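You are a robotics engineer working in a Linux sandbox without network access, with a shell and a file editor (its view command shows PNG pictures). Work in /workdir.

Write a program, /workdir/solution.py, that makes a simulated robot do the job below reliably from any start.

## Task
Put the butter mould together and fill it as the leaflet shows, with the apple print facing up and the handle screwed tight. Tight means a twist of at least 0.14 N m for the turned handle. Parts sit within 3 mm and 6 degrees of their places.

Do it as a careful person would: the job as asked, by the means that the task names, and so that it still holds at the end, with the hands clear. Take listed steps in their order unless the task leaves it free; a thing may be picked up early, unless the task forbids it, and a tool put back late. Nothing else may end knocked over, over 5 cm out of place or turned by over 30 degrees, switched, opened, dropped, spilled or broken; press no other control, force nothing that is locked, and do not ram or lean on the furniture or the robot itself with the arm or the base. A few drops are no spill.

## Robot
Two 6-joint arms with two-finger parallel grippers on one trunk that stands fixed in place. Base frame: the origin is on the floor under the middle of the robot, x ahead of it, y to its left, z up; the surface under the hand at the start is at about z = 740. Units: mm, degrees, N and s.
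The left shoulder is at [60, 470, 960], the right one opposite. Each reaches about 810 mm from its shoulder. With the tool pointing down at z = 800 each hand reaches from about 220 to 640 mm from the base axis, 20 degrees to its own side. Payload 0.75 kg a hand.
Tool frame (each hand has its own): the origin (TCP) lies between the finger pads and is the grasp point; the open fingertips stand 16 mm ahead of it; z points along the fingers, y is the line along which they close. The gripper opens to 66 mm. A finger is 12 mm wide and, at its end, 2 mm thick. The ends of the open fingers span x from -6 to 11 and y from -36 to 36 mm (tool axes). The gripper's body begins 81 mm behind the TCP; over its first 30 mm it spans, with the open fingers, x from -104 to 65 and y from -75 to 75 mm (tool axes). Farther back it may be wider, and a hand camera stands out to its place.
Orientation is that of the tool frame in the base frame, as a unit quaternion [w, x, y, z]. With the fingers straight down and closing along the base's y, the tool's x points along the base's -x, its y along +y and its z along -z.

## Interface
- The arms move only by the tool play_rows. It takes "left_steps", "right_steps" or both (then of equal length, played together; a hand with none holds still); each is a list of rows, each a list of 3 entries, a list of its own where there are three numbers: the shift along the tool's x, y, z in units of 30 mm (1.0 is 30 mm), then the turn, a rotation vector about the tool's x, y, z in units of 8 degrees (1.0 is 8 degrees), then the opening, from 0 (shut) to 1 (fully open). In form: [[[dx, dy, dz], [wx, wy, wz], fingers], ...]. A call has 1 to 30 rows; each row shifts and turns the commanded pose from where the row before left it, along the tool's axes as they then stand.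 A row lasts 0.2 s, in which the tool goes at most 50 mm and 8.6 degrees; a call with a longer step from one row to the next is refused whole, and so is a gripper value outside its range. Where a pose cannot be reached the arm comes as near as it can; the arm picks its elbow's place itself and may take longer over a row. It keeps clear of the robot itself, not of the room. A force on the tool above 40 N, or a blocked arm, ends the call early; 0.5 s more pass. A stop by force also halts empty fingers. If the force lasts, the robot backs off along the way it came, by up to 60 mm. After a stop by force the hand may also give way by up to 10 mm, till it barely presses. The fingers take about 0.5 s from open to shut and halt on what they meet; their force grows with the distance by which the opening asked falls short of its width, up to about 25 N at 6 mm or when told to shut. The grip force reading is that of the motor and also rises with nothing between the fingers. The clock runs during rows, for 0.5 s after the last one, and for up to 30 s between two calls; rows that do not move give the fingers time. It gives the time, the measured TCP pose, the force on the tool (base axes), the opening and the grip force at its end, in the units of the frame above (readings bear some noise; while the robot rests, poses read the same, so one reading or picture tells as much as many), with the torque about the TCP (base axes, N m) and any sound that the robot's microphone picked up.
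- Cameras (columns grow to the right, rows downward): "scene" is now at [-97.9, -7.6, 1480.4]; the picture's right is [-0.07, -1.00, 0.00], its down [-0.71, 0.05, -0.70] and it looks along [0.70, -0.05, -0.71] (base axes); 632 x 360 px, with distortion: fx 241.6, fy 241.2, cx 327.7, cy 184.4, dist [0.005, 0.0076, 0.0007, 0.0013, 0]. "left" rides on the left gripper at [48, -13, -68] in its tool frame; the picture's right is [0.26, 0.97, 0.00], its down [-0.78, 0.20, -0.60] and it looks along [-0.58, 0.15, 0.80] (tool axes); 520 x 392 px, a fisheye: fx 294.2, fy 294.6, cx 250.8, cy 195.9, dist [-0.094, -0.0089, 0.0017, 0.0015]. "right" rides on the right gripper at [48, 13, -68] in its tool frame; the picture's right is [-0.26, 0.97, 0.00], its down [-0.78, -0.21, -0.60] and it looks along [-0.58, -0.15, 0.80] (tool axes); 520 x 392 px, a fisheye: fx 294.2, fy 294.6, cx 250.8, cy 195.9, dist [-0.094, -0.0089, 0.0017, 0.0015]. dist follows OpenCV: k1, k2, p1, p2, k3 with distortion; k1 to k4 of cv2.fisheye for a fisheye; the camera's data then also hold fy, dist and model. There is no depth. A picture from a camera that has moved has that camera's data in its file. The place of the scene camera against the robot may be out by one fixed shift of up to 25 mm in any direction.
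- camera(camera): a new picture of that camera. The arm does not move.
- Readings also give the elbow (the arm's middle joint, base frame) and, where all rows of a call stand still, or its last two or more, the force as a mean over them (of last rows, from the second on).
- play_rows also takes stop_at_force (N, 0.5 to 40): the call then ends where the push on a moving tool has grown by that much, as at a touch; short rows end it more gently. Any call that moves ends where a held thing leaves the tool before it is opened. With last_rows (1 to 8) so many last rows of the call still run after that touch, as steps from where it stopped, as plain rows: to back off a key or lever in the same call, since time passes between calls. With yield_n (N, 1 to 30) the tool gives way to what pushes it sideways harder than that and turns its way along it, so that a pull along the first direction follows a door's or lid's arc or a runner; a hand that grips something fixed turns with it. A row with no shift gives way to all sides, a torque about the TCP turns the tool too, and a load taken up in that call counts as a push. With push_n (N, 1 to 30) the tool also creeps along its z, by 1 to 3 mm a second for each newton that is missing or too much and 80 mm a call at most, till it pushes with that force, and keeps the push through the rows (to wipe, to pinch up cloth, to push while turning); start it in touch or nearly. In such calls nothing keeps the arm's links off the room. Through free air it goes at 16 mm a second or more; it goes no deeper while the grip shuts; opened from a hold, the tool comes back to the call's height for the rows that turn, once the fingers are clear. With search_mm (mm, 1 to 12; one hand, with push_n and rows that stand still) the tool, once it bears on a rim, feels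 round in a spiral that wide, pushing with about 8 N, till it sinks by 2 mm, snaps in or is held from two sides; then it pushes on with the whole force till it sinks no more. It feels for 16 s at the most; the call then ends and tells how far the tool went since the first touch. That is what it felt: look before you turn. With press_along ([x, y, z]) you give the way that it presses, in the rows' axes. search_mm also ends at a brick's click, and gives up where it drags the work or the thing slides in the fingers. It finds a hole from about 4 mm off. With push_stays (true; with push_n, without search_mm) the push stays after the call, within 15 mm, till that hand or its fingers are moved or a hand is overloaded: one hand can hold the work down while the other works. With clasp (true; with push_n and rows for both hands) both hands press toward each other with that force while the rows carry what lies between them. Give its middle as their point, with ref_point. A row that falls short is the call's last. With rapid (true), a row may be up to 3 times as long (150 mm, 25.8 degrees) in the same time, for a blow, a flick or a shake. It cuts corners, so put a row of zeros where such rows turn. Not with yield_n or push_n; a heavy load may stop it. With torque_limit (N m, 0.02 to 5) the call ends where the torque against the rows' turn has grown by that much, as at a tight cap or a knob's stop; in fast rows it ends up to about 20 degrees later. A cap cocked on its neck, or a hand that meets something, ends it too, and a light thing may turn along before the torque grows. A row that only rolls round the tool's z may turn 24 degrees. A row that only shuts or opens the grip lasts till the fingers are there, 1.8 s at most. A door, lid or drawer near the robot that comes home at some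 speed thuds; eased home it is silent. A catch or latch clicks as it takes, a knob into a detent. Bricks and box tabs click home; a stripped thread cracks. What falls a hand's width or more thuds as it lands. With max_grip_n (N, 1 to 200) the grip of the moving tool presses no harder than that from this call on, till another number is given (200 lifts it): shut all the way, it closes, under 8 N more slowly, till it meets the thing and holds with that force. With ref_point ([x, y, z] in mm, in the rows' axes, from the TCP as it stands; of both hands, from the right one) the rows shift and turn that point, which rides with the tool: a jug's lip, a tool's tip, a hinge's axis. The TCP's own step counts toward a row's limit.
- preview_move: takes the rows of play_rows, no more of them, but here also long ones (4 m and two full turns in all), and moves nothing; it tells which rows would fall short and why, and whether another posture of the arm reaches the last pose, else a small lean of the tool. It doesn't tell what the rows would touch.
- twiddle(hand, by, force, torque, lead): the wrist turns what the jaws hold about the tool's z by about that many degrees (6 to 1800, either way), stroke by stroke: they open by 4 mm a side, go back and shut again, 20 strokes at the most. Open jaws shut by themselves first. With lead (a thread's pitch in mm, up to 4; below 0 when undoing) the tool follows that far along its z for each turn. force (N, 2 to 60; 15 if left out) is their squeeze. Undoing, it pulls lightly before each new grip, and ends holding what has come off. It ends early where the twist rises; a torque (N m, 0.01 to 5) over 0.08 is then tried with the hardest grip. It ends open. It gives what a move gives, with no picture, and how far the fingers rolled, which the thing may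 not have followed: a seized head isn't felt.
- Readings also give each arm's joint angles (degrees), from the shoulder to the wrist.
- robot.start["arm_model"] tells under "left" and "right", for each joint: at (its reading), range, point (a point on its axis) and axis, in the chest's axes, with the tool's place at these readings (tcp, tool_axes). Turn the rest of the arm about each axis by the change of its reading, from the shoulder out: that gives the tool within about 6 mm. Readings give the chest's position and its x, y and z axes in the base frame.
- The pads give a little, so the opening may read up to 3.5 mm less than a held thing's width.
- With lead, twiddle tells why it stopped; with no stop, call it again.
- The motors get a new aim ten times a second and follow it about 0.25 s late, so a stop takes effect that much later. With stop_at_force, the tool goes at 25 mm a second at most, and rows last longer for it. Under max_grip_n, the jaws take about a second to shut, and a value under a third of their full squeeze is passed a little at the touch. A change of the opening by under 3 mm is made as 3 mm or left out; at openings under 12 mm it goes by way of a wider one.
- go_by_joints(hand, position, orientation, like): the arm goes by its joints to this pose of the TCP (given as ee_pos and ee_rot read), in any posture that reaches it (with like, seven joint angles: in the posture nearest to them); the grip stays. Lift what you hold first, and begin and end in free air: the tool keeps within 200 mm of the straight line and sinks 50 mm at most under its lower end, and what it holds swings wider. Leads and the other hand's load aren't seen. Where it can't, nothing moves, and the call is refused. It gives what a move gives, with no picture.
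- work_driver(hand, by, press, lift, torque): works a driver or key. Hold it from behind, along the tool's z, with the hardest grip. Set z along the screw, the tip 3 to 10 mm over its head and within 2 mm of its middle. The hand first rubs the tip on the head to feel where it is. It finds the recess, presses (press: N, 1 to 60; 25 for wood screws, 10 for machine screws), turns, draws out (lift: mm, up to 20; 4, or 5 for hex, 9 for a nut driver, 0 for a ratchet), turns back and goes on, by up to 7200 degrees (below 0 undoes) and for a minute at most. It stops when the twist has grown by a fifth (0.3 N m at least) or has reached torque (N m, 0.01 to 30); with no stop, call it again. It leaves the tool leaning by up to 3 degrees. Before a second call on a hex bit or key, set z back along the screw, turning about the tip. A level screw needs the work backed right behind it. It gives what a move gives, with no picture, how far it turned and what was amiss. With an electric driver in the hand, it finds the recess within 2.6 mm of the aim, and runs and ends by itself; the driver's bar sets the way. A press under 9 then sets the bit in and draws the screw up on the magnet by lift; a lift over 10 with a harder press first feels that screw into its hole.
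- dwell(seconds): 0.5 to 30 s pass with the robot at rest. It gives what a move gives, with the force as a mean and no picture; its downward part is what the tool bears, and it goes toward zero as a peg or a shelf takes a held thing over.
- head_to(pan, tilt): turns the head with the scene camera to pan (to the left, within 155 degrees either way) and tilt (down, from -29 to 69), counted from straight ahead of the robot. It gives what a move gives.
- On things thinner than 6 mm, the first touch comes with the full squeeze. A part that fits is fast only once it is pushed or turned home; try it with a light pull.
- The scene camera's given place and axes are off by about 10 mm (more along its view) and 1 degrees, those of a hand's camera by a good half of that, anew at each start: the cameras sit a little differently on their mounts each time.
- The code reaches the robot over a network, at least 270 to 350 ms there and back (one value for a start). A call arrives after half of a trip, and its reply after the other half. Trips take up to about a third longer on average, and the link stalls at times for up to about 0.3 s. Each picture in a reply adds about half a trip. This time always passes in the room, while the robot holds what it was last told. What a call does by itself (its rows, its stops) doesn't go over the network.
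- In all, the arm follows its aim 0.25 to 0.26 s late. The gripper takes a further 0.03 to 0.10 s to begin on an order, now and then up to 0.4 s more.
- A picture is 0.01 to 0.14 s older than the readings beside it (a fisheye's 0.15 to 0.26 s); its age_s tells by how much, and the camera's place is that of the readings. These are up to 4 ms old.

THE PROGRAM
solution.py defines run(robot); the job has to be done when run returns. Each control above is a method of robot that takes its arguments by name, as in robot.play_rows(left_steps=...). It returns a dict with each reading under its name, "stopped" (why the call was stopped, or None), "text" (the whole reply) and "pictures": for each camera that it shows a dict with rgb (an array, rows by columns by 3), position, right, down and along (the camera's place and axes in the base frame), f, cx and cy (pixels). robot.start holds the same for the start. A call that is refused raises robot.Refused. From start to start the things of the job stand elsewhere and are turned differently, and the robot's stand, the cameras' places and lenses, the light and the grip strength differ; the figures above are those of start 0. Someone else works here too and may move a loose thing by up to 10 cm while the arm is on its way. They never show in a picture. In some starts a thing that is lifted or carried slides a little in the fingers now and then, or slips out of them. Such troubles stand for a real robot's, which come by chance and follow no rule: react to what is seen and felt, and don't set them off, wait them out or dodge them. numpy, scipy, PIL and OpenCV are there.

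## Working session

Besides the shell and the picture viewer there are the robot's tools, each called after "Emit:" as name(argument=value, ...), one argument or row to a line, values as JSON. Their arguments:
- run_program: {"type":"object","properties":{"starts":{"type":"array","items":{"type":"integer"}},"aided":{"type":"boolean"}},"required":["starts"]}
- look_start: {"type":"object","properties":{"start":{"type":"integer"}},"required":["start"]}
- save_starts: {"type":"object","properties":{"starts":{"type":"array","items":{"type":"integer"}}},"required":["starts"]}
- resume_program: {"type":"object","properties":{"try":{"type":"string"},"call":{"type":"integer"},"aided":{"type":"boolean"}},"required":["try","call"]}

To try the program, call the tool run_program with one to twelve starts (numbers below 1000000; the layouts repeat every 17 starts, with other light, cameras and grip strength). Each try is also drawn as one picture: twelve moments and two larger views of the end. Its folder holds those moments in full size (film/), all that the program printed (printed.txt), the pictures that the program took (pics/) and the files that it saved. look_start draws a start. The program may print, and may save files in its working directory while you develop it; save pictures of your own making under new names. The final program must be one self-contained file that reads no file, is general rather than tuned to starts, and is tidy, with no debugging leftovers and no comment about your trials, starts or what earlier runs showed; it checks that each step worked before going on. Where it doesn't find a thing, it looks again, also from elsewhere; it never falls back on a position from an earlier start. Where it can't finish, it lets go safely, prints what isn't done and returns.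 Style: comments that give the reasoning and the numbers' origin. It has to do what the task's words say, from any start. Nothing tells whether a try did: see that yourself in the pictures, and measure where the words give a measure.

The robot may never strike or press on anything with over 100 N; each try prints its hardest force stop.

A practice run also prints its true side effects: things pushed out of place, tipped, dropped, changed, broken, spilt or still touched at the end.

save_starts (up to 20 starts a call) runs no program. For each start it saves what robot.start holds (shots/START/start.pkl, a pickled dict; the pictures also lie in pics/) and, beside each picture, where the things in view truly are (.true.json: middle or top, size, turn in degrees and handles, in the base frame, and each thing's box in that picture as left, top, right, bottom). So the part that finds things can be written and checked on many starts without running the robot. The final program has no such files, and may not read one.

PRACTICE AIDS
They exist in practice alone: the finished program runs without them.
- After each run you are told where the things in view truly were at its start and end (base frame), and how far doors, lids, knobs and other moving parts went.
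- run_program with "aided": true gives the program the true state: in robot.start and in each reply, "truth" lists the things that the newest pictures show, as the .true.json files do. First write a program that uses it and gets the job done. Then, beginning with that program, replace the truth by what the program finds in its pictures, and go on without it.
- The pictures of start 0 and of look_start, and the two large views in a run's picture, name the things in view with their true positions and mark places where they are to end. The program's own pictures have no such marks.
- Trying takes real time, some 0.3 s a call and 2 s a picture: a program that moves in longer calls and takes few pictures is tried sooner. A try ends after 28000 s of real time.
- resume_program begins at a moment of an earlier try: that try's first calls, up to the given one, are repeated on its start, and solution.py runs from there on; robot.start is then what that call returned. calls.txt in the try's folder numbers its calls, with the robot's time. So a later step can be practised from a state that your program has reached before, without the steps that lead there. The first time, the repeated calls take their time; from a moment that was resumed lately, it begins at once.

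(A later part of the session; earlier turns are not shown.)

```bash
cd /workdir && cat src/a_geometry.py src/b_shapes.py
```

```text
import collections
import contextlib
import functools
import itertools
import re

import cv2
import numpy as np
from scipy.spatial.transform import Rotation

TABLE = 740.0  # height of the work top; all lengths are in mm, all angles in degrees


class Trouble(Exception):
    """A step could not be done as planned."""


# ------------------------------------------------------------------ geometry

def pose(R=None, p=None):
    T = np.eye(4)
    if R is not None:
        T[:3, :3] = R
    if p is not None:
        T[:3, 3] = p
    return T


def inv(T):
    return np.linalg.inv(T)


def turn(x=0.0, y=0.0, z=0.0):
    """The pose turned by the rotation vector (x, y, z)."""
    return pose(cv2.Rodrigues(np.radians([x, y, z], dtype=float))[0])


def shift(x=0.0, y=0.0, z=0.0):
    return pose(None, (x, y, z))


def step(v):
    """The pose given by three shifts and a rotation vector."""
    return shift(*v[:3]) @ turn(*v[3:])


def unstep(T):
    return np.r_[T[:3, 3], Rotation.from_matrix(T[:3, :3]).as_rotvec(degrees=True)]


def apply(T, P):
    return np.asarray(P, float) @ T[:3, :3].T + T[:3, 3]


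def adjoint(T):
    """Takes a small step in the axes of T to the same step in the axes that T is given in."""
    R, A = T[:3, :3], np.zeros((6, 6))
    A[:3, :3] = A[3:, 3:] = R
    A[:3, 3:] = np.radians(np.cross(T[:3, 3], R.T).T)
    return A


def unit(v):
    return v / (np.linalg.norm(v, axis=-1, keepdims=True) + 1e-12)


def heading(v):
    return float(np.degrees(np.arctan2(v[1], v[0])))


def wrap(angle):
    return (angle + 180.0) % 360.0 - 180.0


def flat(x, y, yaw, height=0.0):
    """The pose of a thing that stands level, so high above the table."""
    return shift(x, y, TABLE + height) @ turn(z=yaw)


def ramp(value, low, high):
    return np.clip((value - low) / (high - low), 0.0, 1.0)


DOWN = turn(y=180)  # the tool pointing down, its camera on the side of -x

# ---------------------------------------------------------------- kinematics
# Link lengths and joint ranges are those of robot.start["arm_model"]. The left arm mirrors
# the right one in the signs of its readings only, so both use the same formulae here.

SHOULDER = {"left": np.array([60.0, 470.0, 960.0]), "right": np.array([60.0, -470.0, 960.0])}
UPPER_ARM, FOREARM, WRIST_TO_TCP, ELBOW_KINK = 305.85, 300.0, 199.73, 11.227
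# Inside the ranges, and clear of the straight elbow and the straight wrist.
JOINT_LOW = np.array([-150.0, -90.0, 20.0, -120.0, 12.0, -172.0])
JOINT_HIGH = np.array([150.0, 69.5, 160.0, 120.0, 124.0, 172.0])
JOINT_MARGIN = np.array([30.0, 15.0, 35.0, 30.0, 25.0, 25.0])  # nearer to a limit than this, work gets awkward


def chain(side, q):
    """The tool's pose, and a point and the direction of each joint's axis."""
    waist = shift(*SHOULDER[side]) @ turn(z=q[0])
    elbow = waist @ turn(y=q[1] + ELBOW_KINK) @ shift(z=UPPER_ARM)
    wrist = elbow @ turn(y=q[2] - ELBOW_KINK) @ shift(z=FOREARM) @ turn(z=q[3])
    tool = wrist @ turn(y=q[4]) @ turn(z=q[5]) @ shift(z=WRIST_TO_TCP)
    points = np.array([T[:3, 3] for T in (waist, waist, elbow, wrist, wrist, wrist)])
    axes = np.array([waist[:3, 2], waist[:3, 1], waist[:3, 1], wrist[:3, 2], wrist[:3, 1], tool[:3, 2]])
    return tool, points, axes


def solve_joints(side, T):
    """Joint angles (elbow up) for one tool pose or a stack of them; too far gives a straight elbow."""
    R = T[..., :3, :3]
    w = T[..., :3, 3] - WRIST_TO_TCP * R[..., 2] - SHOULDER[side]
    waist = np.arctan2(w[..., 1], w[..., 0])
    bend = np.arccos(np.clip(((w * w).sum(-1) - UPPER_ARM ** 2 - FOREARM ** 2) / (2 * UPPER_ARM * FOREARM), -1, 1))
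    lean = (np.arctan2(np.hypot(w[..., 0], w[..., 1]), w[..., 2])
            - np.arctan2(FOREARM * np.sin(bend), UPPER_ARM + FOREARM * np.cos(bend)))
    x, y, z = np.moveaxis(R, (-2, -1), (0, 1))  # the tool's axes are turned back into the forearm's
    x, y = np.cos(waist) * x + np.sin(waist) * y, np.cos(waist) * y - np.sin(waist) * x
    x, z = np.cos(lean + bend) * x - np.sin(lean + bend) * z, np.cos(lean + bend) * z + np.sin(lean + bend) * x
    q = np.stack([waist, lean, bend, np.arctan2(y[2], x[2]), np.arccos(np.clip(z[2], -1, 1)), np.arctan2(z[1], -z[0])], -1)
    return np.degrees(q) + [0, -ELBOW_KINK, ELBOW_KINK, 0, 0, 0]


def joint_room(q):
    """How far the tightest joint is from its limit, in margins; below zero the pose is out of reach."""
    return (np.minimum(q - JOINT_LOW, JOINT_HIGH - q) / JOINT_MARGIN).min(-1)


# -------------------------------------------------------------------- shapes

class Shape:
    """A solid made of boxes (x0, x1, y0, y1, z0, z1) and turned pieces (x, y, [(z, radius), ...]).

    It keeps points along its edges, each with its piece of the edge (a vector) and the normals of the two
    faces that meet there. Rings (x, y, z, radius) are circles that show on a top face.
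    chamfer(x, y, z) gives the size of the chamfer on the outer edge at that place. inner is how much
    an edge within the outline counts against the outline itself: little where the edges are rounded.
    """

    def __init__(self, colour, boxes=(), turned=(), rings=(), chamfer=lambda x, y, z: 0.0, inner=0.5):
        self.colour, self.inner = colour, inner
        self.boxes = np.array([[b[0::2], b[1::2]] for b in boxes], float).reshape(-1, 2, 3)
        self.turned = [(np.array([x, y], float), np.array(profile, float)) for x, y, profile in turned]
        blocks = [[[*(c - p[:, 1].max()), p[0, 0]], [*(c + p[:, 1].max()), p[-1, 0]]] for c, p in self.turned]
        self.blocks = np.concatenate([self.boxes, np.reshape(blocks, (-1, 2, 3))])
        self.low, self.high = self.blocks[:, 0].min(0), self.blocks[:, 1].max(0)
        self.middle, self.radius = (self.low + self.high) / 2, np.linalg.norm(self.high - self.low) / 2
        edges = [e for box in self.boxes for e in self._box_edges(box, chamfer)]
        for centre, profile in self.turned:
            line = np.vstack([[profile[0, 0], 0], profile, [profile[-1, 0], 0]])
            normals = unit(np.diff(line, axis=0)[:, ::-1] * [-1, 1])
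            edges += [self._ring(*centre, z, r, a, b) for (z, r), a, b in zip(profile, normals, normals[1:])]
        edges += [self._ring(*ring, (1, 0), (1, 0)) for ring in rings]
        self.edge = np.concatenate([np.full(len(e[0]), i) for i, e in enumerate(edges)])
        self.points, self.along, self.face_a, self.face_b, self.convex = map(np.concatenate, zip(*edges))
        self.skin = self._skin()

    def _box_edges(self, box, chamfer):
        signs = np.array([(1, 1), (1, -1), (-1, 1), (-1, -1)])
        for axis, i, j in itertools.product(range(3), (0, 1), (0, 1)):
            d, u, v = np.roll(np.eye(3), -axis, axis=0)
            length = (box[1] - box[0]) @ d - 2
            n = max(int(length / 3.7) + 1, min(int(length / 1.1), 8))  # short edges fix a board's place along its length
            P = np.outer(box[0] @ d + 1 + length * (np.arange(n) + 0.5) / n, d) + box[i] * u + box[j] * v
            # Of the four quarters round a real edge, one (convex) or three (concave) are solid.
            solid = np.stack([self._in_boxes(P + 0.2 * (s * u + t * v)) for s, t in signs], 1)
            P, solid = P[solid.sum(1) % 2 == 1], solid[solid.sum(1) % 2 == 1]
            convex = solid.sum(1) == 1
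            out = np.where(convex[:, None], -signs[solid.argmax(1)], signs[solid.argmin(1)])
            a, b, d, size = out[:, :1] * u, out[:, 1:] * v, np.tile(d * length / n, (len(P), 1)), (chamfer(*P.T) * convex)[:, None]
            cut, slant = size[:, 0] > 0, unit(a + b)
            yield P - size * b, d, a, np.where(cut[:, None], slant, b), convex
            yield [column[cut] for column in (P - size * a, d, slant, b, convex)]

    @staticmethod
    def _ring(x, y, z, radius, normal_a, normal_b):
        n = 24 if radius > 8 else 12
        angle = np.arange(n) * 2 * np.pi / n
        out, up = np.c_[np.cos(angle), np.sin(angle), np.zeros(n)], np.array([0.0, 0.0, 1.0])
        a, b = (rise * up + outward * out for rise, outward in (normal_a, normal_b))
        return [x, y, z] + radius * out, np.cross(up, out) * radius * 2 * np.pi / n, a, b, np.ones(n, bool)

    def _in_boxes(self, P):
        return ((P[:, None] > self.boxes[:, 0]) & (P[:, None] < self.boxes[:, 1])).all(2).any(1)

    def _skin(self):
        """Points spread through the solid, a little under its surface, for colour and clearance tests."""
        grids = [np.stack(np.meshgrid(*(np.linspace(a + 2, b - 2, int((b - a) / 12) + 2) for a, b in box.T)), -1)
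                 for box in self.boxes]
        for centre, profile in self.turned:
            for z in np.linspace(profile[0, 0] + 2, profile[-1, 0] - 2, 5):
                grids.append(self._ring(*centre, z, np.interp(z, *profile.T) - 2, (0, 1), (0, 1))[0])
        return np.vstack([g.reshape(-1, 3) for g in grids])

    def outline(self, eye):
        """Edge points that face the eye: place, piece of edge, outward direction (on the silhouette), edge number."""
        view = eye - self.points
        sees_a, sees_b = (self.face_a * view).sum(1) > 0, (self.face_b * view).sum(1) > 0
        out = unit(np.cross(self.along, view))
        out *= (np.sign((out * (self.face_a + self.face_b)).sum(1)) * (sees_a != sees_b))[:, None]
        keep = np.where(self.convex, sees_a | sees_b, sees_a & sees_b) & ((sees_a != sees_b) | (self.inner > 0))
        parts = [(self.points[keep], self.along[keep], out[keep], self.edge[keep])]
        for centre, profile in self.turned:
            for (z0, r0), (z1, r1) in zip(profile, profile[1:]):
                slope, t = (r1 - r0) / (z1 - z0), np.array([[0.2], [0.5], [0.8]])
                grazing = (r0 + slope * (eye[2] - z0)) / np.linalg.norm(eye[:2] - centre)
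                for sign in (1, -1) if abs(grazing) < 1 else ():
                    angle = np.radians(heading(eye[:2] - centre)) + sign * np.arccos(grazing)
                    u = np.array([np.cos(angle), np.sin(angle)])
                    parts.append((np.c_[centre + (r0 + (r1 - r0) * t) * u, z0 + (z1 - z0) * t],
                                  np.tile(np.r_[slope * u, 1] * (z1 - z0) / 3, (3, 1)), np.tile(unit(np.r_[u, -slope]), (3, 1)),
                                  np.full(3, self.edge[-1] + len(parts))))
        return [np.concatenate(column) for column in zip(*parts)]

    def hides(self, eye, P):
        """Which of the points lie behind the solid, seen from the eye."""
        far = np.linalg.norm(P - eye, axis=1)
        ray = (P - eye) / far[:, None] + 1e-9
        thin = 0.2  # lets the solid's own silhouette through
        a, b = ((corner - eye) / ray[:, None] for corner in (self.blocks[:, 0] + thin, self.blocks[:, 1] - thin))
        enter, leave = np.minimum(a, b).max(2), np.minimum(np.maximum(a, b).min(2), far[:, None] - 2.5)
        hit = (enter < leave) & (leave > 0)
        for k, (centre, profile) in enumerate(self.turned, len(self.boxes)):
            i = np.nonzero(hit[:, k])[0]
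            Q = eye + ray[i] * np.linspace(enter[i, k], leave[i, k], 16)[..., None]
            inside = np.linalg.norm(Q[..., :2] - centre, axis=-1) < np.interp(Q[..., 2], *profile.T) - 0.3
            hit[i, k] = inside.any(0)
        return hit.any(1)

    def distance(self, P):
        """Distance of each point from the solid, below zero inside it."""
        d = np.maximum(self.blocks[:, 0] - P[..., None, :], P[..., None, :] - self.blocks[:, 1])
        return (np.linalg.norm(np.maximum(d, 0), axis=-1) + np.minimum(d.max(-1), 0)).min(-1)


def both(*boxes, axis):
    """The boxes and their mirror images along x (axis 0) or y (axis 1)."""
    i = 2 * axis
    return [c for b in boxes for c in (b, (*b[:i], -b[i + 1], -b[i], *b[i + 2:]))]


def rack(length, width, slot, gap):
    """A plate with two slots, each between two rails."""
    rails = [(-length, length, y - 3, y + 3, 8, 18.7) for y in (slot - gap - 3, slot + gap + 3)]
    return Shape("grey", [(-length, length, -width, width, 0, 8)] + both(*rails, axis=1))


# Sizes measured in close pictures. Each origin is the middle of the part's foot; the bottom
# edges are eased, so they show 1 mm above it. A side's grooves face its +y.
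SHAPES = {
    "base": Shape("wood", [(-108, 108, -61.7, 61.7, 1, 13.7), (-89.3, 89.3, -29.1, 29.1, 13.7, 23.3)]
                  + both((-89.3, 89.3, 42.5, 61.7, 13.7, 23.3), axis=1) + both((89.3, 108, -61.7, 61.7, 13.7, 23.3), axis=0),
                  [(x, 0, [(23.3, 3.8), (31.7, 3.8), (33, 2.5)]) for x in (-39.1, 39.1)],
                  chamfer=lambda x, y, z: 0.8 * (abs(x) < 100) * (abs(y) < 50) * (z > 23)),
    "print": Shape("wood", [(-50.1, 50.1, -28.6, 28.6, 1, 12.3)], rings=[(x, 0, 12.3, 5.0) for x in (-39, 39)]),
    "side": Shape("wood", [(-51.25, 51.25, -6, 6, 1, 76)]
                  + both((51.25, 62.5, -6, 2.05, 1, 76), (62.5, 68.7, -6, 6, 1, 76), (68.7, 80, -6, 6, 1, 69.1),
                         (80, 88.2, -6, 6, 1, 76), axis=0),
                  chamfer=lambda x, y, z: 1.1 * (z > 75.5) * np.where(abs(x) < 51.3, y > 2.1, (abs(y) < 5.6) * (abs(abs(x) - 74) < 8))),
    "end": Shape("wood", [(-5, 5, -33, 33, 1, 65.5)], chamfer=lambda x, y, z: 0.7 * (z > 65)),
    "clamp": Shape("wood", [(-5, 5, -52.2, 52.2, 18.2, 36.4)] + both((-5, 5, 42.6, 52.2, 1, 18.2), axis=1),
                   chamfer=lambda x, y, z: 1.5 * (z > 36)),
    "butter": Shape("butter", [(-48.9, 48.9, -26.75, 26.75, 0, 44)], chamfer=lambda x, y, z: 1.6, inner=0),
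    "held butter": Shape("butter", [(-49, 49, -26.2, 26.2, 0, 44)], chamfer=lambda x, y, z: 1.6, inner=0),  # it gives
    "press": Shape("wood", [(-50.3, 50.3, -28.3, 28.3, 1, 15.5)], [(0, 0, [(15.5, 3.8), (29.2, 3.8), (30, 3)])]),
    "handle": Shape("wood", turned=[(0, 0, [(0, 12.8), (4, 12.8), (10, 9.9), (14.7, 9.9), (22.4, 16.7), (36.9, 16.7), (42, 10.1)])],
                    inner=0.1),
    "slate": Shape("grey", [(-65, 65, -42, 42, 0, 7)]),
    "long rack": rack(70, 44, 28.2, 7.3),
    "short rack": rack(30, 41, 26.3, 6.3),
}


class Fingers:
    """The two fingers at one opening, as the hand's own camera sees them (measured in its pictures)."""

    colour, inner = "dark", 0.0
    middle, radius = np.zeros(3), 40.0
    # Corners of one finger: x, distance outward from the pad's face, z.
    TIP = [(-1.3, -0.1, 16.0), (8.3, 0.0, 16.2), (8.3, 1.9, 16.4), (-1.3, 1.9, 16.0)]
    WAIST = [(-17.5, 4.2, -30.0), (15.0, 4.2, -30.0), (17.8, 21.5, -30.0), (-17.5, 21.5, -30.0)]
    ROOT = [(-32.0, 8.0, -72.0), (24.0, 8.0, -72.0), (26.0, 40.0, -72.0), (-32.0, 40.0, -72.0)]

    def __init__(self, width):
        self.width = width
        self.corners = [(np.array([self.TIP, self.WAIST, self.ROOT]) + [0, width / 2, 0]) * [1, s, 1] for s in (1, -1)]
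        self.skin = np.vstack([np.linspace(tip.mean(0), waist.mean(0), 12)[1:] for tip, waist, _ in self.corners])

    def outline(self, eye):
        parts = []
        for tip, waist, _ in self.corners:
            for a, b, n in ((tip[0], waist[0], 16), (tip[0], tip[1], 3), (tip[2], (tip[2] + 2 * waist[2]) / 3, 16)):
                P = np.linspace(a, b, n + 3)[2:-1]
                out = unit(np.cross(b - a, eye - P))
                out *= np.sign((out * (P - (tip.mean(0) + waist.mean(0)) / 2)).sum(1))[:, None]
                parts.append((P, np.tile((b - a) / n, (n, 1)), out, np.full(n, len(parts))))
        return [np.concatenate(column) for column in zip(*parts)]

    def hulls(self):
        """Points along the edges of each finger's two convex pieces."""
        return [np.linspace(c[i], c[i + 1], 6).reshape(-1, 3) for c in self.corners for i in (0, 1)]
```

```bash
cd /workdir && cat src/c_vision.py src/d_world.py
```

```text
# ------------------------------------------------------------------ pictures

def white_balance(rgb):
    """Gains that take a camera's colour cast out: they give the table, the bluest thing in view, its usual colour."""
    pixels = cv2.GaussianBlur(np.asarray(rgb, np.float32), (0, 0), 1.5).reshape(-1, 3) + 1
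    pixels = pixels[(pixels.sum(1) > 0.4 * np.percentile(pixels.sum(1), 75)) & (pixels.max(1) < 250)]
    redness = pixels[:, 0] / pixels[:, 2]
    table = pixels[redness < 1.1 * np.percentile(redness, 5)]
    return np.float32([0.87, 1.0, 1.07] / np.median(table / table[:, 1:2], 0))


class Picture:
    """One camera picture with its lens model and the colour maps that the search works on."""

    def __init__(self, data, gains, arm=None):
        self.arm, self.joints = arm, arm and arm.q.copy()
        self.focal, self.centre = np.array([data["f"], data["fy"]]), np.array([data["cx"], data["cy"]])
        self.lens, self.fisheye = data["dist"], data["model"] == "fisheye"
        self.rgb = cv2.GaussianBlur(np.asarray(data["rgb"], np.float32) * gains, (0, 0), 0.6)
        self.size = np.array(self.rgb.shape[1::-1])
        self.blocked = self.rgb.max(2) < 6  # the black corners of a fisheye; the robot is added later
        r, g, b = cv2.split(self.rgb)
        # Warmth is counted from the blue table's own, which varies with the light: then slate
        # shows 0.12, the racks 0.19, wood and butter over 0.28. Green tells butter from wood.
        warmth, green = (r - b) / (r + b + 20), (g - b) / np.maximum(r - b, 10)
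        blue = warmth[warmth < -0.04]
        warmth = warmth - (np.median(blue) if blue.size > 0.03 * r.size else -0.11)
        table, warm, yellow = 1 - ramp(warmth, 0.03, 0.08), ramp(warmth, 0.17, 0.3), ramp(green, 0.57, 0.68)
        bright = self.rgb.max(2) / np.percentile(self.rgb.max(2), 75)
        self.maps = {"wood": warm * (1 - yellow), "butter": warm * yellow, "table": table,
                     "grey": (1 - table) * (1 - ramp(warmth, 0.22, 0.34)),
                     "dark": (1 - warm) * (1 - ramp(bright, 0.4, 0.65)), "shade": np.log(self.rgb.mean(2) + 12) * 3}

    def project(self, P):
        """Pixels of points given in the camera's axes (OpenCV's two lens models)."""
        k, xy = self.lens, P[..., :2]
        if self.fisheye:
            r = np.hypot(P[..., 0], P[..., 1]) + 1e-9
            angle = np.minimum(np.arctan2(r, P[..., 2]), 1.4)
            xy = xy * (angle * np.polyval([*k[3::-1], 1], angle ** 2) / r)[..., None]
        else:
            xy = xy / np.maximum(P[..., 2:], 1.0)
            r = np.minimum((xy * xy).sum(-1, keepdims=True), 9.0)
            xy = xy * (1 + r * (k[0] + r * k[1]) + 2 * (xy @ [k[3], k[2]])[..., None]) + r * [k[3], k[2]]
        return xy * self.focal + self.centre

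    def sample(self, image, uv, outside=0.0):
        """The image's values at pixels of shape (..., n, 2)."""
        grid = uv.reshape(-1, uv.shape[-2], 2).astype(np.float32)
        values = cv2.remap(image, grid, None, cv2.INTER_LINEAR, borderValue=(outside,) * 4)
        return values.reshape(uv.shape[:-1] + image.shape[2:])

    def clear(self, uv):
        """Which pixels lie well inside the picture and are not covered by the robot."""
        i = np.clip(uv, 0, self.size - 1).astype(int)
        return ((uv > 5) & (uv < self.size - 6)).all(-1) & ~self.blocked[i[..., 1], i[..., 0]]

    @functools.lru_cache(maxsize=40)
    def slope(self, name, blur):
        """Gradient of a colour map, scaled so that a full step gives 1 at any blur."""
        gy, gx = np.gradient(cv2.GaussianBlur(self.maps[name].astype(np.float32), (0, 0), blur))
        return np.dstack([gx, gy]) * np.float32(2.5 * np.hypot(blur, 0.8))

    def find_edges(self, uv, normal, spread):
        """How far along each normal the likeliest edge lies, in pixels, and how sure it is (0 to 1)."""
        k = np.arange(-int(2.5 * spread) - 2.5, int(2.5 * spread) + 2.6, 0.5)
        lines = uv[:, None] + k[:, None] * normal[:, None]
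        along = (normal[:, ::-1] * [1, -1])[:, None]
        colours = sum(self.sample(self.rgb, lines + j * along) for j in (-1.5, -0.5, 0.5, 1.5)) / 4
        change = np.linalg.norm(colours[:, 3:] - colours[:, :-3], axis=2)
        contrast = change / (np.linalg.norm(colours[:, 3:] + colours[:, :-3], axis=2) / 2 + 30)
        before, here, after, contrast, k = change[:, :-2], change[:, 1:-1], change[:, 2:], contrast[:, 1:-1], k[2:-3] + 0.25
        sure = (here >= before) & (here > after) & (contrast > 0.025)  # 2.5 % is above the grain
        sure = sure * contrast ** 2 / (contrast ** 2 + 0.06 ** 2)
        best = np.arange(len(uv)), (sure * np.exp(-0.5 * (k / spread) ** 2)).argmax(1)
        between = 0.25 * (before - after)[best] / np.minimum((before - 2 * here + after)[best], -1e-6)
        return k[best[1]] + np.clip(between, -0.25, 0.25), sure[best]


class Sighting:
    """The edges of a shape that a picture should show when the shape has pose T in the camera's axes."""

    def __init__(self, picture, shape, T, others=()):
        self.picture, self.shape = picture, shape
        columns = shape.outline(inv(T)[:3, 3])
        P = apply(T, np.vstack([columns[0], shape.skin]))
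        seen = picture.clear(picture.project(P)) & (P[:, 2] > 0.35 * np.linalg.norm(P, axis=1))
        n = len(columns[0])
        for other, U in others:
            i = np.nonzero(seen[:n] if other is shape and U is T else seen)[0]
            seen[i] = ~other.hides(inv(U)[:3, 3], apply(inv(U), P[i]))
        self.points, self.along, self.out, self.edge = (c[seen[:n]] for c in columns)
        span = np.linalg.norm(picture.project(apply(T, self.points + self.along)) - picture.project(apply(T, self.points)), axis=1)
        self.weight = np.where(self.out.any(1), 1.0, shape.inner) * np.minimum(span / 4, 1)  # points under 4 pixels apart tell the same
        self.skin, self.in_view = shape.skin[seen[n:]], seen[n:].mean()

    def linearise(self, T):
        """Pixels and normals of the edge points, and how the pixels move with a small step of T."""
        P, R, project = apply(T, self.points), T[:3, :3], self.picture.project
        uv = project(P)
        move = np.stack([(project(P + 0.01 * R[:, i]) - uv) / 0.01 for i in range(3)], -1)
        normal = unit(np.einsum("nij,nj->ni", move, self.along))[:, ::-1] * [1, -1]
        normal *= np.where(np.einsum("ni,nij,nj->n", normal, move, self.out) < 0, -1, 1)[:, None]
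        return uv, normal, np.concatenate([move, np.radians(np.cross(self.points[:, None], move))], -1)

    def search(self, T, cov, random, by_colour):
        """The step from T, drawn from its covariance, that lays the edges best on the picture's.

        Against the table the part's colour leads it best; wood on wood shows in shade only.
        """
        picture, colour = self.picture, self.shape.colour
        values, vectors = np.linalg.eigh(cov)
        root, x = vectors * np.sqrt(np.maximum(values, 0)), np.zeros(6)
        pick = np.argsort(random.random(len(self.points)) / self.weight)[:160]
        rim = self.out[pick].any(1)
        _, normal, J = (c[pick] for c in self.linearise(T))
        spread = np.sqrt(((J @ root) ** 2).sum((1, 2)).mean())
        draws = random.normal(size=(int(np.clip(150 * spread, 300, 2500)) * (1 if by_colour else 2), 6)) * 1.2
        for blur in [b for b in ((8, 4, 2) if by_colour else (2,)) if b < 0.6 * spread] + [2, 1, 1, 1]:
            steps = draws @ root.T
            R = Rotation.from_rotvec(steps[:, 3:], degrees=True).as_matrix()
            uv = picture.project(apply(T, self.points[pick] @ R.transpose(0, 2, 1) + steps[:, None, :3]))
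            # Across the silhouette the part's colour has to end; inner edges only change in shade.
            score = np.clip(-(picture.sample(picture.slope(colour, blur), uv) * normal).sum(-1), -0.3, 0.8) * rim * by_colour
            if blur <= 2:
                score = score + 0.6 * np.tanh(np.abs((picture.sample(picture.slope("shade", blur), uv) * normal).sum(-1)) * 2)
            elite = draws[np.argsort(0.004 * (draws ** 2).sum(1) - np.average(score, 1, np.sqrt(self.weight[pick])))[:20]]
            x = root @ elite[0]
            scatter = (random.normal(size=(280, 20)) @ (elite - elite.mean(0))) / 7
            draws = np.vstack([elite, elite[random.integers(10, size=280)] + scatter
                               + random.normal(size=(280, 6)) * 0.3 * blur / max(spread, 1)])
        return x

    def refine(self, T, cov, x):
        """Gauss-Newton from step x. Gives the step, the picture's information on it and the share of edges found."""
        for spread in (2.0, 1.4, 1.0, 1.0):
            uv, normal, J = self.linearise(T @ step(x))
            J = np.einsum("ni,nij->nj", normal, J)
            offset, sure = self.picture.find_edges(uv, normal, spread)
            if self.shape.colour == "butter":
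                # Its rounded edges shade off within the outline; the outline is where the yellow ends.
                sure *= 1 - self.picture.sample(self.picture.maps["butter"], uv + (offset + 3)[None, :, None] * normal)[0]
            offset, previous = offset + J @ x, x
            for _ in range(3):
                miss = offset - J @ x
                weight = sure / (1 + (miss / (0.6 * spread)) ** 2) ** 2 * self.weight
                # An edge's points share its error (about 0.3 pixel), so a long edge counts little more than a short one.
                weight /= 0.3 ** 2 * (2 + 0.5 * np.bincount(self.edge, weight)[self.edge])
                information, pull = J.T @ (J * weight[:, None]), J.T @ (weight * offset)
                x = cov @ np.linalg.solve(np.eye(6) + information @ cov, pull)
        found = np.minimum(2 * sure, 1) * (np.abs(offset - J @ x) < 1.1)
        share = np.average(found, weights=self.weight)
        return x, information, pull, share * ramp(self.colour_share(T @ step(x)), 0.2, 0.7)

    def colour_share(self, T):
        """The share of the part's surface that shows its colour."""
        uv = self.picture.project(apply(T, self.skin))
        return self.picture.sample(self.picture.maps[self.shape.colour], uv[None]).mean() if len(uv) else 1.0


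# ----------------------------------------------------------------- estimator
# The arms read several degrees off, and the fits leave about a millimetre of play. So one Kalman
# filter carries everything that is uncertain: each arm's joint offsets, each camera's mount and
# each part's pose, as a tree of frames. Every picture corrects all of them together.

class Frame:
    """A pose relative to a parent frame (None: the room), with six uncertain numbers."""

    def __init__(self, world, parent, local, sigma):
        self.world, self.parent, self.local = world, parent, local
        self.slot = slice(len(world.cov), len(world.cov) + 6)
        world.frames.append(self)
        world.cov = np.pad(world.cov, (0, 6))
        world.cov[self.slot, self.slot] = np.diag(np.square(sigma))

    def pose(self):
        return self.local if self.parent is None else self.parent.pose() @ self.local

    def own_motion(self):
        return adjoint(self.pose())

    def motion(self):
        """How this frame moves in the room with each of the filter's numbers."""
        G = np.zeros((6, len(self.world.cov))) if self.parent is None else self.parent.motion()
        G[:, self.slot] = self.own_motion()
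        return G

    def relative(self, other):
        """How this frame moves against another (None: the room), in its own axes."""
        return adjoint(inv(self.pose())) @ (self.motion() - (0 if other is None else other.motion()))

    def correct(self, x):
        self.local = self.local @ step(x)

    def loosen(self, sigma, keep=1.0, axes=None):
        """Adds uncertainty along the given axes (a pose in the room); keep is the share of the old error that stays."""
        A = np.eye(6) if axes is None else adjoint(inv(self.pose()) @ axes)
        F, cov = A @ np.diag(np.ones(6) * keep) @ np.linalg.inv(A), self.world.cov
        cov[self.slot] = F @ cov[self.slot]
        cov[:, self.slot] = cov[:, self.slot] @ F.T
        cov[self.slot, self.slot] += A @ np.diag(np.square(sigma)) @ A.T

    def set_pose(self, T):
        self.local = T if self.parent is None else inv(self.parent.pose()) @ T

    def attach(self, parent):
        """From now on this frame moves with another one."""
        T, F = self.pose(), np.eye(len(self.world.cov))
        F[self.slot] = self.relative(parent)
        self.world.cov = F @ self.world.cov @ F.T
        self.parent = parent
        self.set_pose(T)

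    def rides_on(self, other):
        return self is other or (self.parent is not None and self.parent.rides_on(other))

    def group(self):
        """The bodies that move with this frame, itself first if it is one."""
        return sorted((b for b in self.world.bodies if b.rides_on(self)), key=lambda b: b is not self)


class Joints(Frame):
    """The end of an arm; its uncertain numbers are the offsets of the six joint readings."""

    def __init__(self, world, parent, side, q):
        super().__init__(world, parent, chain(side, q)[0], [1.0, 0.8, 0.8, 2.5, 2.5, 2.5])
        self.side, self.q, self.offset = side, q, np.zeros(6)

    def own_motion(self):
        _, points, axes = chain(self.side, self.q + self.offset)
        return adjoint(self.parent.pose()) @ np.vstack([np.radians(np.cross(points, axes)).T, axes.T])

    def correct(self, x):
        self.offset = self.offset + x
        self.local = chain(self.side, self.q + self.offset)[0]


class Body(Frame):
    def __init__(self, world, kind, parent, local, sigma):
        super().__init__(world, parent, local, sigma)
        self.kind, self.home, self.lean = kind, self.pose(), 0
        world.bodies.append(self)

    @property
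    def shape(self):
        held = self.parent is not None and not isinstance(self.parent, Body)
        return SHAPES["held butter" if held and self.kind == "butter" else self.kind]

    def tilt(self, lean):
        """How a board's pose changes as it tips about one edge of its foot."""
        return shift(z=0.09 * abs(lean)) @ (turn(x=lean) if self.kind == "side" else turn(y=lean))

    def set_lean(self, lean):
        self.local, self.lean = self.local @ inv(self.tilt(self.lean)) @ self.tilt(lean), lean

    def upright(self):
        """The pose without the lean, which is where shutting fingers bring a board."""
        return self.pose() @ inv(self.tilt(self.lean))

    def tumbled(self):
        return self.upright()[2, 2] < 0.97

    def middle(self):
        return apply(self.pose(), self.shape.middle)

    def root(self):
        """The rack or the base that this body stands in; else the body itself."""
        return self.parent if isinstance(self.parent, Body) else self


class Linkage:
    """The frames of one arm: its foot, its joints, the tool and the camera on it."""

    # The cameras' nominal mounts, from the poses that come with their pictures.
    MOUNT = {"left": (47.362, -12.531, -67.542, -31.157, -23.953, 72.406),
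             "right": (47.593, 12.637, -68.495, -25.668, -33.379, 100.801)}
    DRIFT = np.array([0.7, 0.7, 0.7, 0.17, 0.17, 0.17])  # what fixed joint offsets leave unexplained

    def __init__(self, world, side, q):
        self.world, self.side, self.width = world, side, 66.0
        self.foot = Frame(world, None, np.eye(4), [9.0, 3.0, 2.5, 0.25, 0.35, 0.1])
        self.joints = Joints(world, self.foot, side, q)
        self.tool = Frame(world, self.joints, np.eye(4), self.DRIFT)
        self.camera = Frame(world, self.tool, step(self.MOUNT[side]), [5, 5, 5, 0.4, 0.4, 0.4])
        world.arms.append(self)

    @property
    def q(self):
        return self.joints.q

    @property
    def other(self):
        return self.world.arms[self is self.world.arms[0]]

    def moved_to(self, q):
        """Takes new joint readings. The unexplained part of the error is forgotten over some 25 degrees of travel."""
        keep = np.exp(-np.linalg.norm((q - self.q) * [1, 1, 1, 0.5, 0.5, 0.5]) / 25 - 0.01)
        self.joints.q = q
        self.joints.correct(np.zeros(6))
        self.tool.local = step(keep * unstep(self.tool.local))
        self.tool.loosen(self.DRIFT * np.sqrt(1 - keep ** 2), keep)

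    def joints_for(self, T):
        """The readings at which the tool truly has pose T (or each pose of a stack)."""
        return solve_joints(self.side, inv(self.foot.local) @ T @ inv(self.tool.local)) - self.joints.offset

    def pose_at(self, q):
        """The tool's true pose at the readings q."""
        return self.foot.local @ chain(self.side, q + self.joints.offset)[0] @ self.tool.local

    def hulls(self):
        """The arm as convex clouds of points in the room."""
        T, points = self.tool.pose(), chain(self.side, self.q)[1]
        palm = np.array([(x, y, z) for x in (-60, 0, 70) for y in (-75, 0, 75) for z in (-81, -130)])
        ball = 55 * np.vstack([np.eye(3), -np.eye(3)])
        links = [(points[0], points[2]), (points[2], points[3]), (points[3], apply(T, (0, 0, -120)))]
        return ([apply(T, h) for h in Fingers(self.width).hulls()],
                [apply(T, palm)] + [(np.linspace(a, b, 5)[:, None] + ball).reshape(-1, 3) for a, b in links])


class World:
    def __init__(self):
        self.cov, self.frames, self.bodies, self.arms = np.zeros((0, 0)), [], [], []
        self.random = np.random.default_rng(0)
        self.scene_camera, self.handled = None, collections.Counter()  # how often each kind of part was picked up
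        self.lost = {}  # for each kind, the pose in which a part was last known
        # Maps: the table's top, where nothing unknown stands on it, and how high unknown things may be.
        self.top, self.free, self.relief = np.ones(GRID.shape[:2], bool), np.zeros(GRID.shape[:2], bool), np.zeros(GRID.shape[:2])

    def save(self):
        return self.cov.copy(), list(self.bodies), [(f, dict(f.__dict__)) for f in self.frames]

    def restore(self, saved):
        self.cov, self.bodies, self.frames = saved[0].copy(), list(saved[1]), [f for f, _ in saved[2]]
        for frame, state in saved[2]:
            frame.__dict__.update(state)

    def camera_of(self, picture):
        """The picture's camera, with its arm set back to where it was at the time."""
        if picture.arm is None:
            return self.scene_camera
        if not np.array_equal(picture.arm.q, picture.joints):
            picture.arm.moved_to(picture.joints)
        return picture.arm.camera

    @contextlib.contextmanager
    def reviewing(self):
        """Old pictures set the arms back; this brings them up to date afterwards."""
        now = [arm.q for arm in self.arms]
        yield
        for arm, q in zip(self.arms, now):
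            arm.moved_to(q)

    def mask_robot(self, picture):
        to_camera, mask = inv(self.camera_of(picture).pose()), picture.blocked.astype(np.uint8)
        for arm in self.arms:
            fingers, rest = arm.hulls()
            for hull in fingers if arm is picture.arm else fingers + rest:
                P = apply(to_camera, hull)
                P = P[P[:, 2] > -0.2 * np.linalg.norm(P, axis=1)] if arm is picture.arm else P[P[:, 2] > 20]
                if len(P) > 2:
                    cv2.fillConvexPoly(mask, cv2.convexHull(picture.project(P).round().astype(np.int32)), 1)
        picture.blocked = cv2.dilate(mask, cv2.getStructuringElement(cv2.MORPH_ELLIPSE, (9, 9))) > 0

    def absorb(self, H, information, pull):
        """The Kalman update for a measurement of the six numbers H x, given in information form."""
        gain = self.cov @ H.T @ np.linalg.inv(np.eye(6) + information @ H @ self.cov @ H.T)
        x = gain @ pull
        cov = self.cov - gain @ information @ H @ self.cov
        self.cov = (cov + cov.T) / 2
        for frame in self.frames:
            frame.correct(x[frame.slot])

    def sighting(self, picture, shape, T, ignore=()):
        """What the picture should show of a shape at T (camera's axes), among the known bodies."""
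        to_camera, others = inv(self.camera_of(picture).pose()), [(shape, T)]
        here = apply(T, shape.middle)
        for body in self.bodies:
            U = to_camera @ body.pose()
            there = apply(U, body.shape.middle)
            apart = np.arccos(np.clip(unit(here) @ unit(there), -1, 1))
            if body not in ignore and apart < 1.6 * (shape.radius / np.linalg.norm(here) + body.shape.radius / np.linalg.norm(there)):
                others.append((body.shape, U))
        return Sighting(picture, shape, T, others)

    def unexplained(self, picture):
        """A map that is 1 where the picture shows neither the robot nor an edge of a known body."""
        to_camera, weights = inv(self.camera_of(picture).pose()), np.float32(~picture.blocked)
        for body in self.bodies:
            T = to_camera @ body.pose()
            seen = self.sighting(picture, body.shape, T, [body])
            ends = [picture.project(apply(T, seen.points + k * seen.along)) for k in (-0.6, 0.6)]
            cv2.polylines(weights, np.int32(np.stack(ends, 1).round()), False, 0.2, 4)
        return weights

    def match(self, picture, frame, sight, least=0.55, present=False):
        """Fits a frame's shape to the picture and, if it fits, corrects the filter.

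        sight(T) gives the Sighting for a pose; present says that the thing is known to be in view.
        Returns the share of edges found; None if too little is in view.
        """
        camera = self.camera_of(picture)
        T, H = inv(camera.pose()) @ frame.pose(), frame.relative(camera)
        cov, seen = H @ self.cov @ H.T, sight(T)
        if len(seen.points) < 20:
            return None
        _, normal, J = seen.linearise(T)
        spread = np.sqrt(np.einsum("nij,jk,nik->n", J, cov, J).mean())  # in pixels
        # A search over 5 pixels and 3 mm wide can mistake one edge for another unless most of the shape is in view.
        wide = spread > 5 and np.trace(cov[:3, :3]) + np.trace(cov[3:, 3:]) * np.radians(seen.shape.radius / 2) ** 2 > 3 ** 2
        doubtful = wide and not present
        fits = [seen.refine(T, cov, np.zeros(6))] if spread < 12 or present else []
        if spread > 1.2 and (not doubtful or seen.in_view >= 0.5):
            for by_colour in (True, False) if present else (True,):
                x = seen.search(T, cov, self.random, by_colour)
                there = sight(T @ step(x))
                if len(there.points) >= 20:
                    fits.append(there.refine(T, cov, x))
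        if not fits:
            return None
        x, information, pull, share = max(fits, key=lambda fit: fit[3])
        if doubtful:
            if seen.in_view < 0.5 and share < 0.8:
                return None
            least = max(least, 0.7)
        if share >= least:
            self.absorb(H, information, pull)
            if np.abs(x).max() > 1.5:
                # A large correction is not linear in the filter's numbers: make the rest of it as well.
                H = frame.relative(camera)
                rest = unstep(inv(inv(camera.pose()) @ frame.pose()) @ T @ step(x))
                x = self.cov @ H.T @ np.linalg.solve(H @ self.cov @ H.T + 1e-6 * np.eye(6), rest)
                for f in self.frames:
                    f.correct(x[f.slot])
        return share if share >= least else 0.0 if seen.in_view > 0.25 else None

    def in_view(self, picture, body):
        seen = self.sighting(picture, body.shape, inv(self.camera_of(picture).pose()) @ body.pose(), [body])
        return len(seen.points) >= 30 and seen.in_view > 0.15 and np.linalg.norm(self.camera_of(picture).pose()[:3, 3] - body.middle()) < 330

    def see(self, picture, body, least=0.55, present=False):
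        return self.match(picture, body, lambda T: self.sighting(picture, body.shape, T, [body]), least, present)

    def follow(self, picture, body, suppose, guesses, enough):
        """Matches a body that may have moved, trying suppose(guess) for each guess until the fit is good enough.
        guesses tells by how much better each one has to fit. Returns the share of edges found."""
        before, best = self.save(), (0.0, 0.0, None)
        for guess in sorted(guesses, key=guesses.get):
            suppose(guess)
            share = self.see(picture, body, 0.55 + 1.2 * guesses[guess], present=True) or 0.0
            if share - guesses[guess] > best[0]:
                best = share - guesses[guess], share, self.save()
            self.restore(before)
            if best[1] >= enough:
                break
        self.restore(best[2] or before)
        return best[1]

    def observe(self, picture, skip=()):
        """Matches all bodies near enough to be measured, the largest in the picture first."""
        eye = self.camera_of(picture).pose()[:3, 3]
        size = {b: b.shape.radius / np.linalg.norm(b.middle() - eye) for b in self.bodies}
        near = [b for b in self.bodies if np.linalg.norm(b.middle() - eye) < 520 and b not in skip]
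        return {b: self.see(picture, b) for b in sorted(near, key=size.get, reverse=True)}
```

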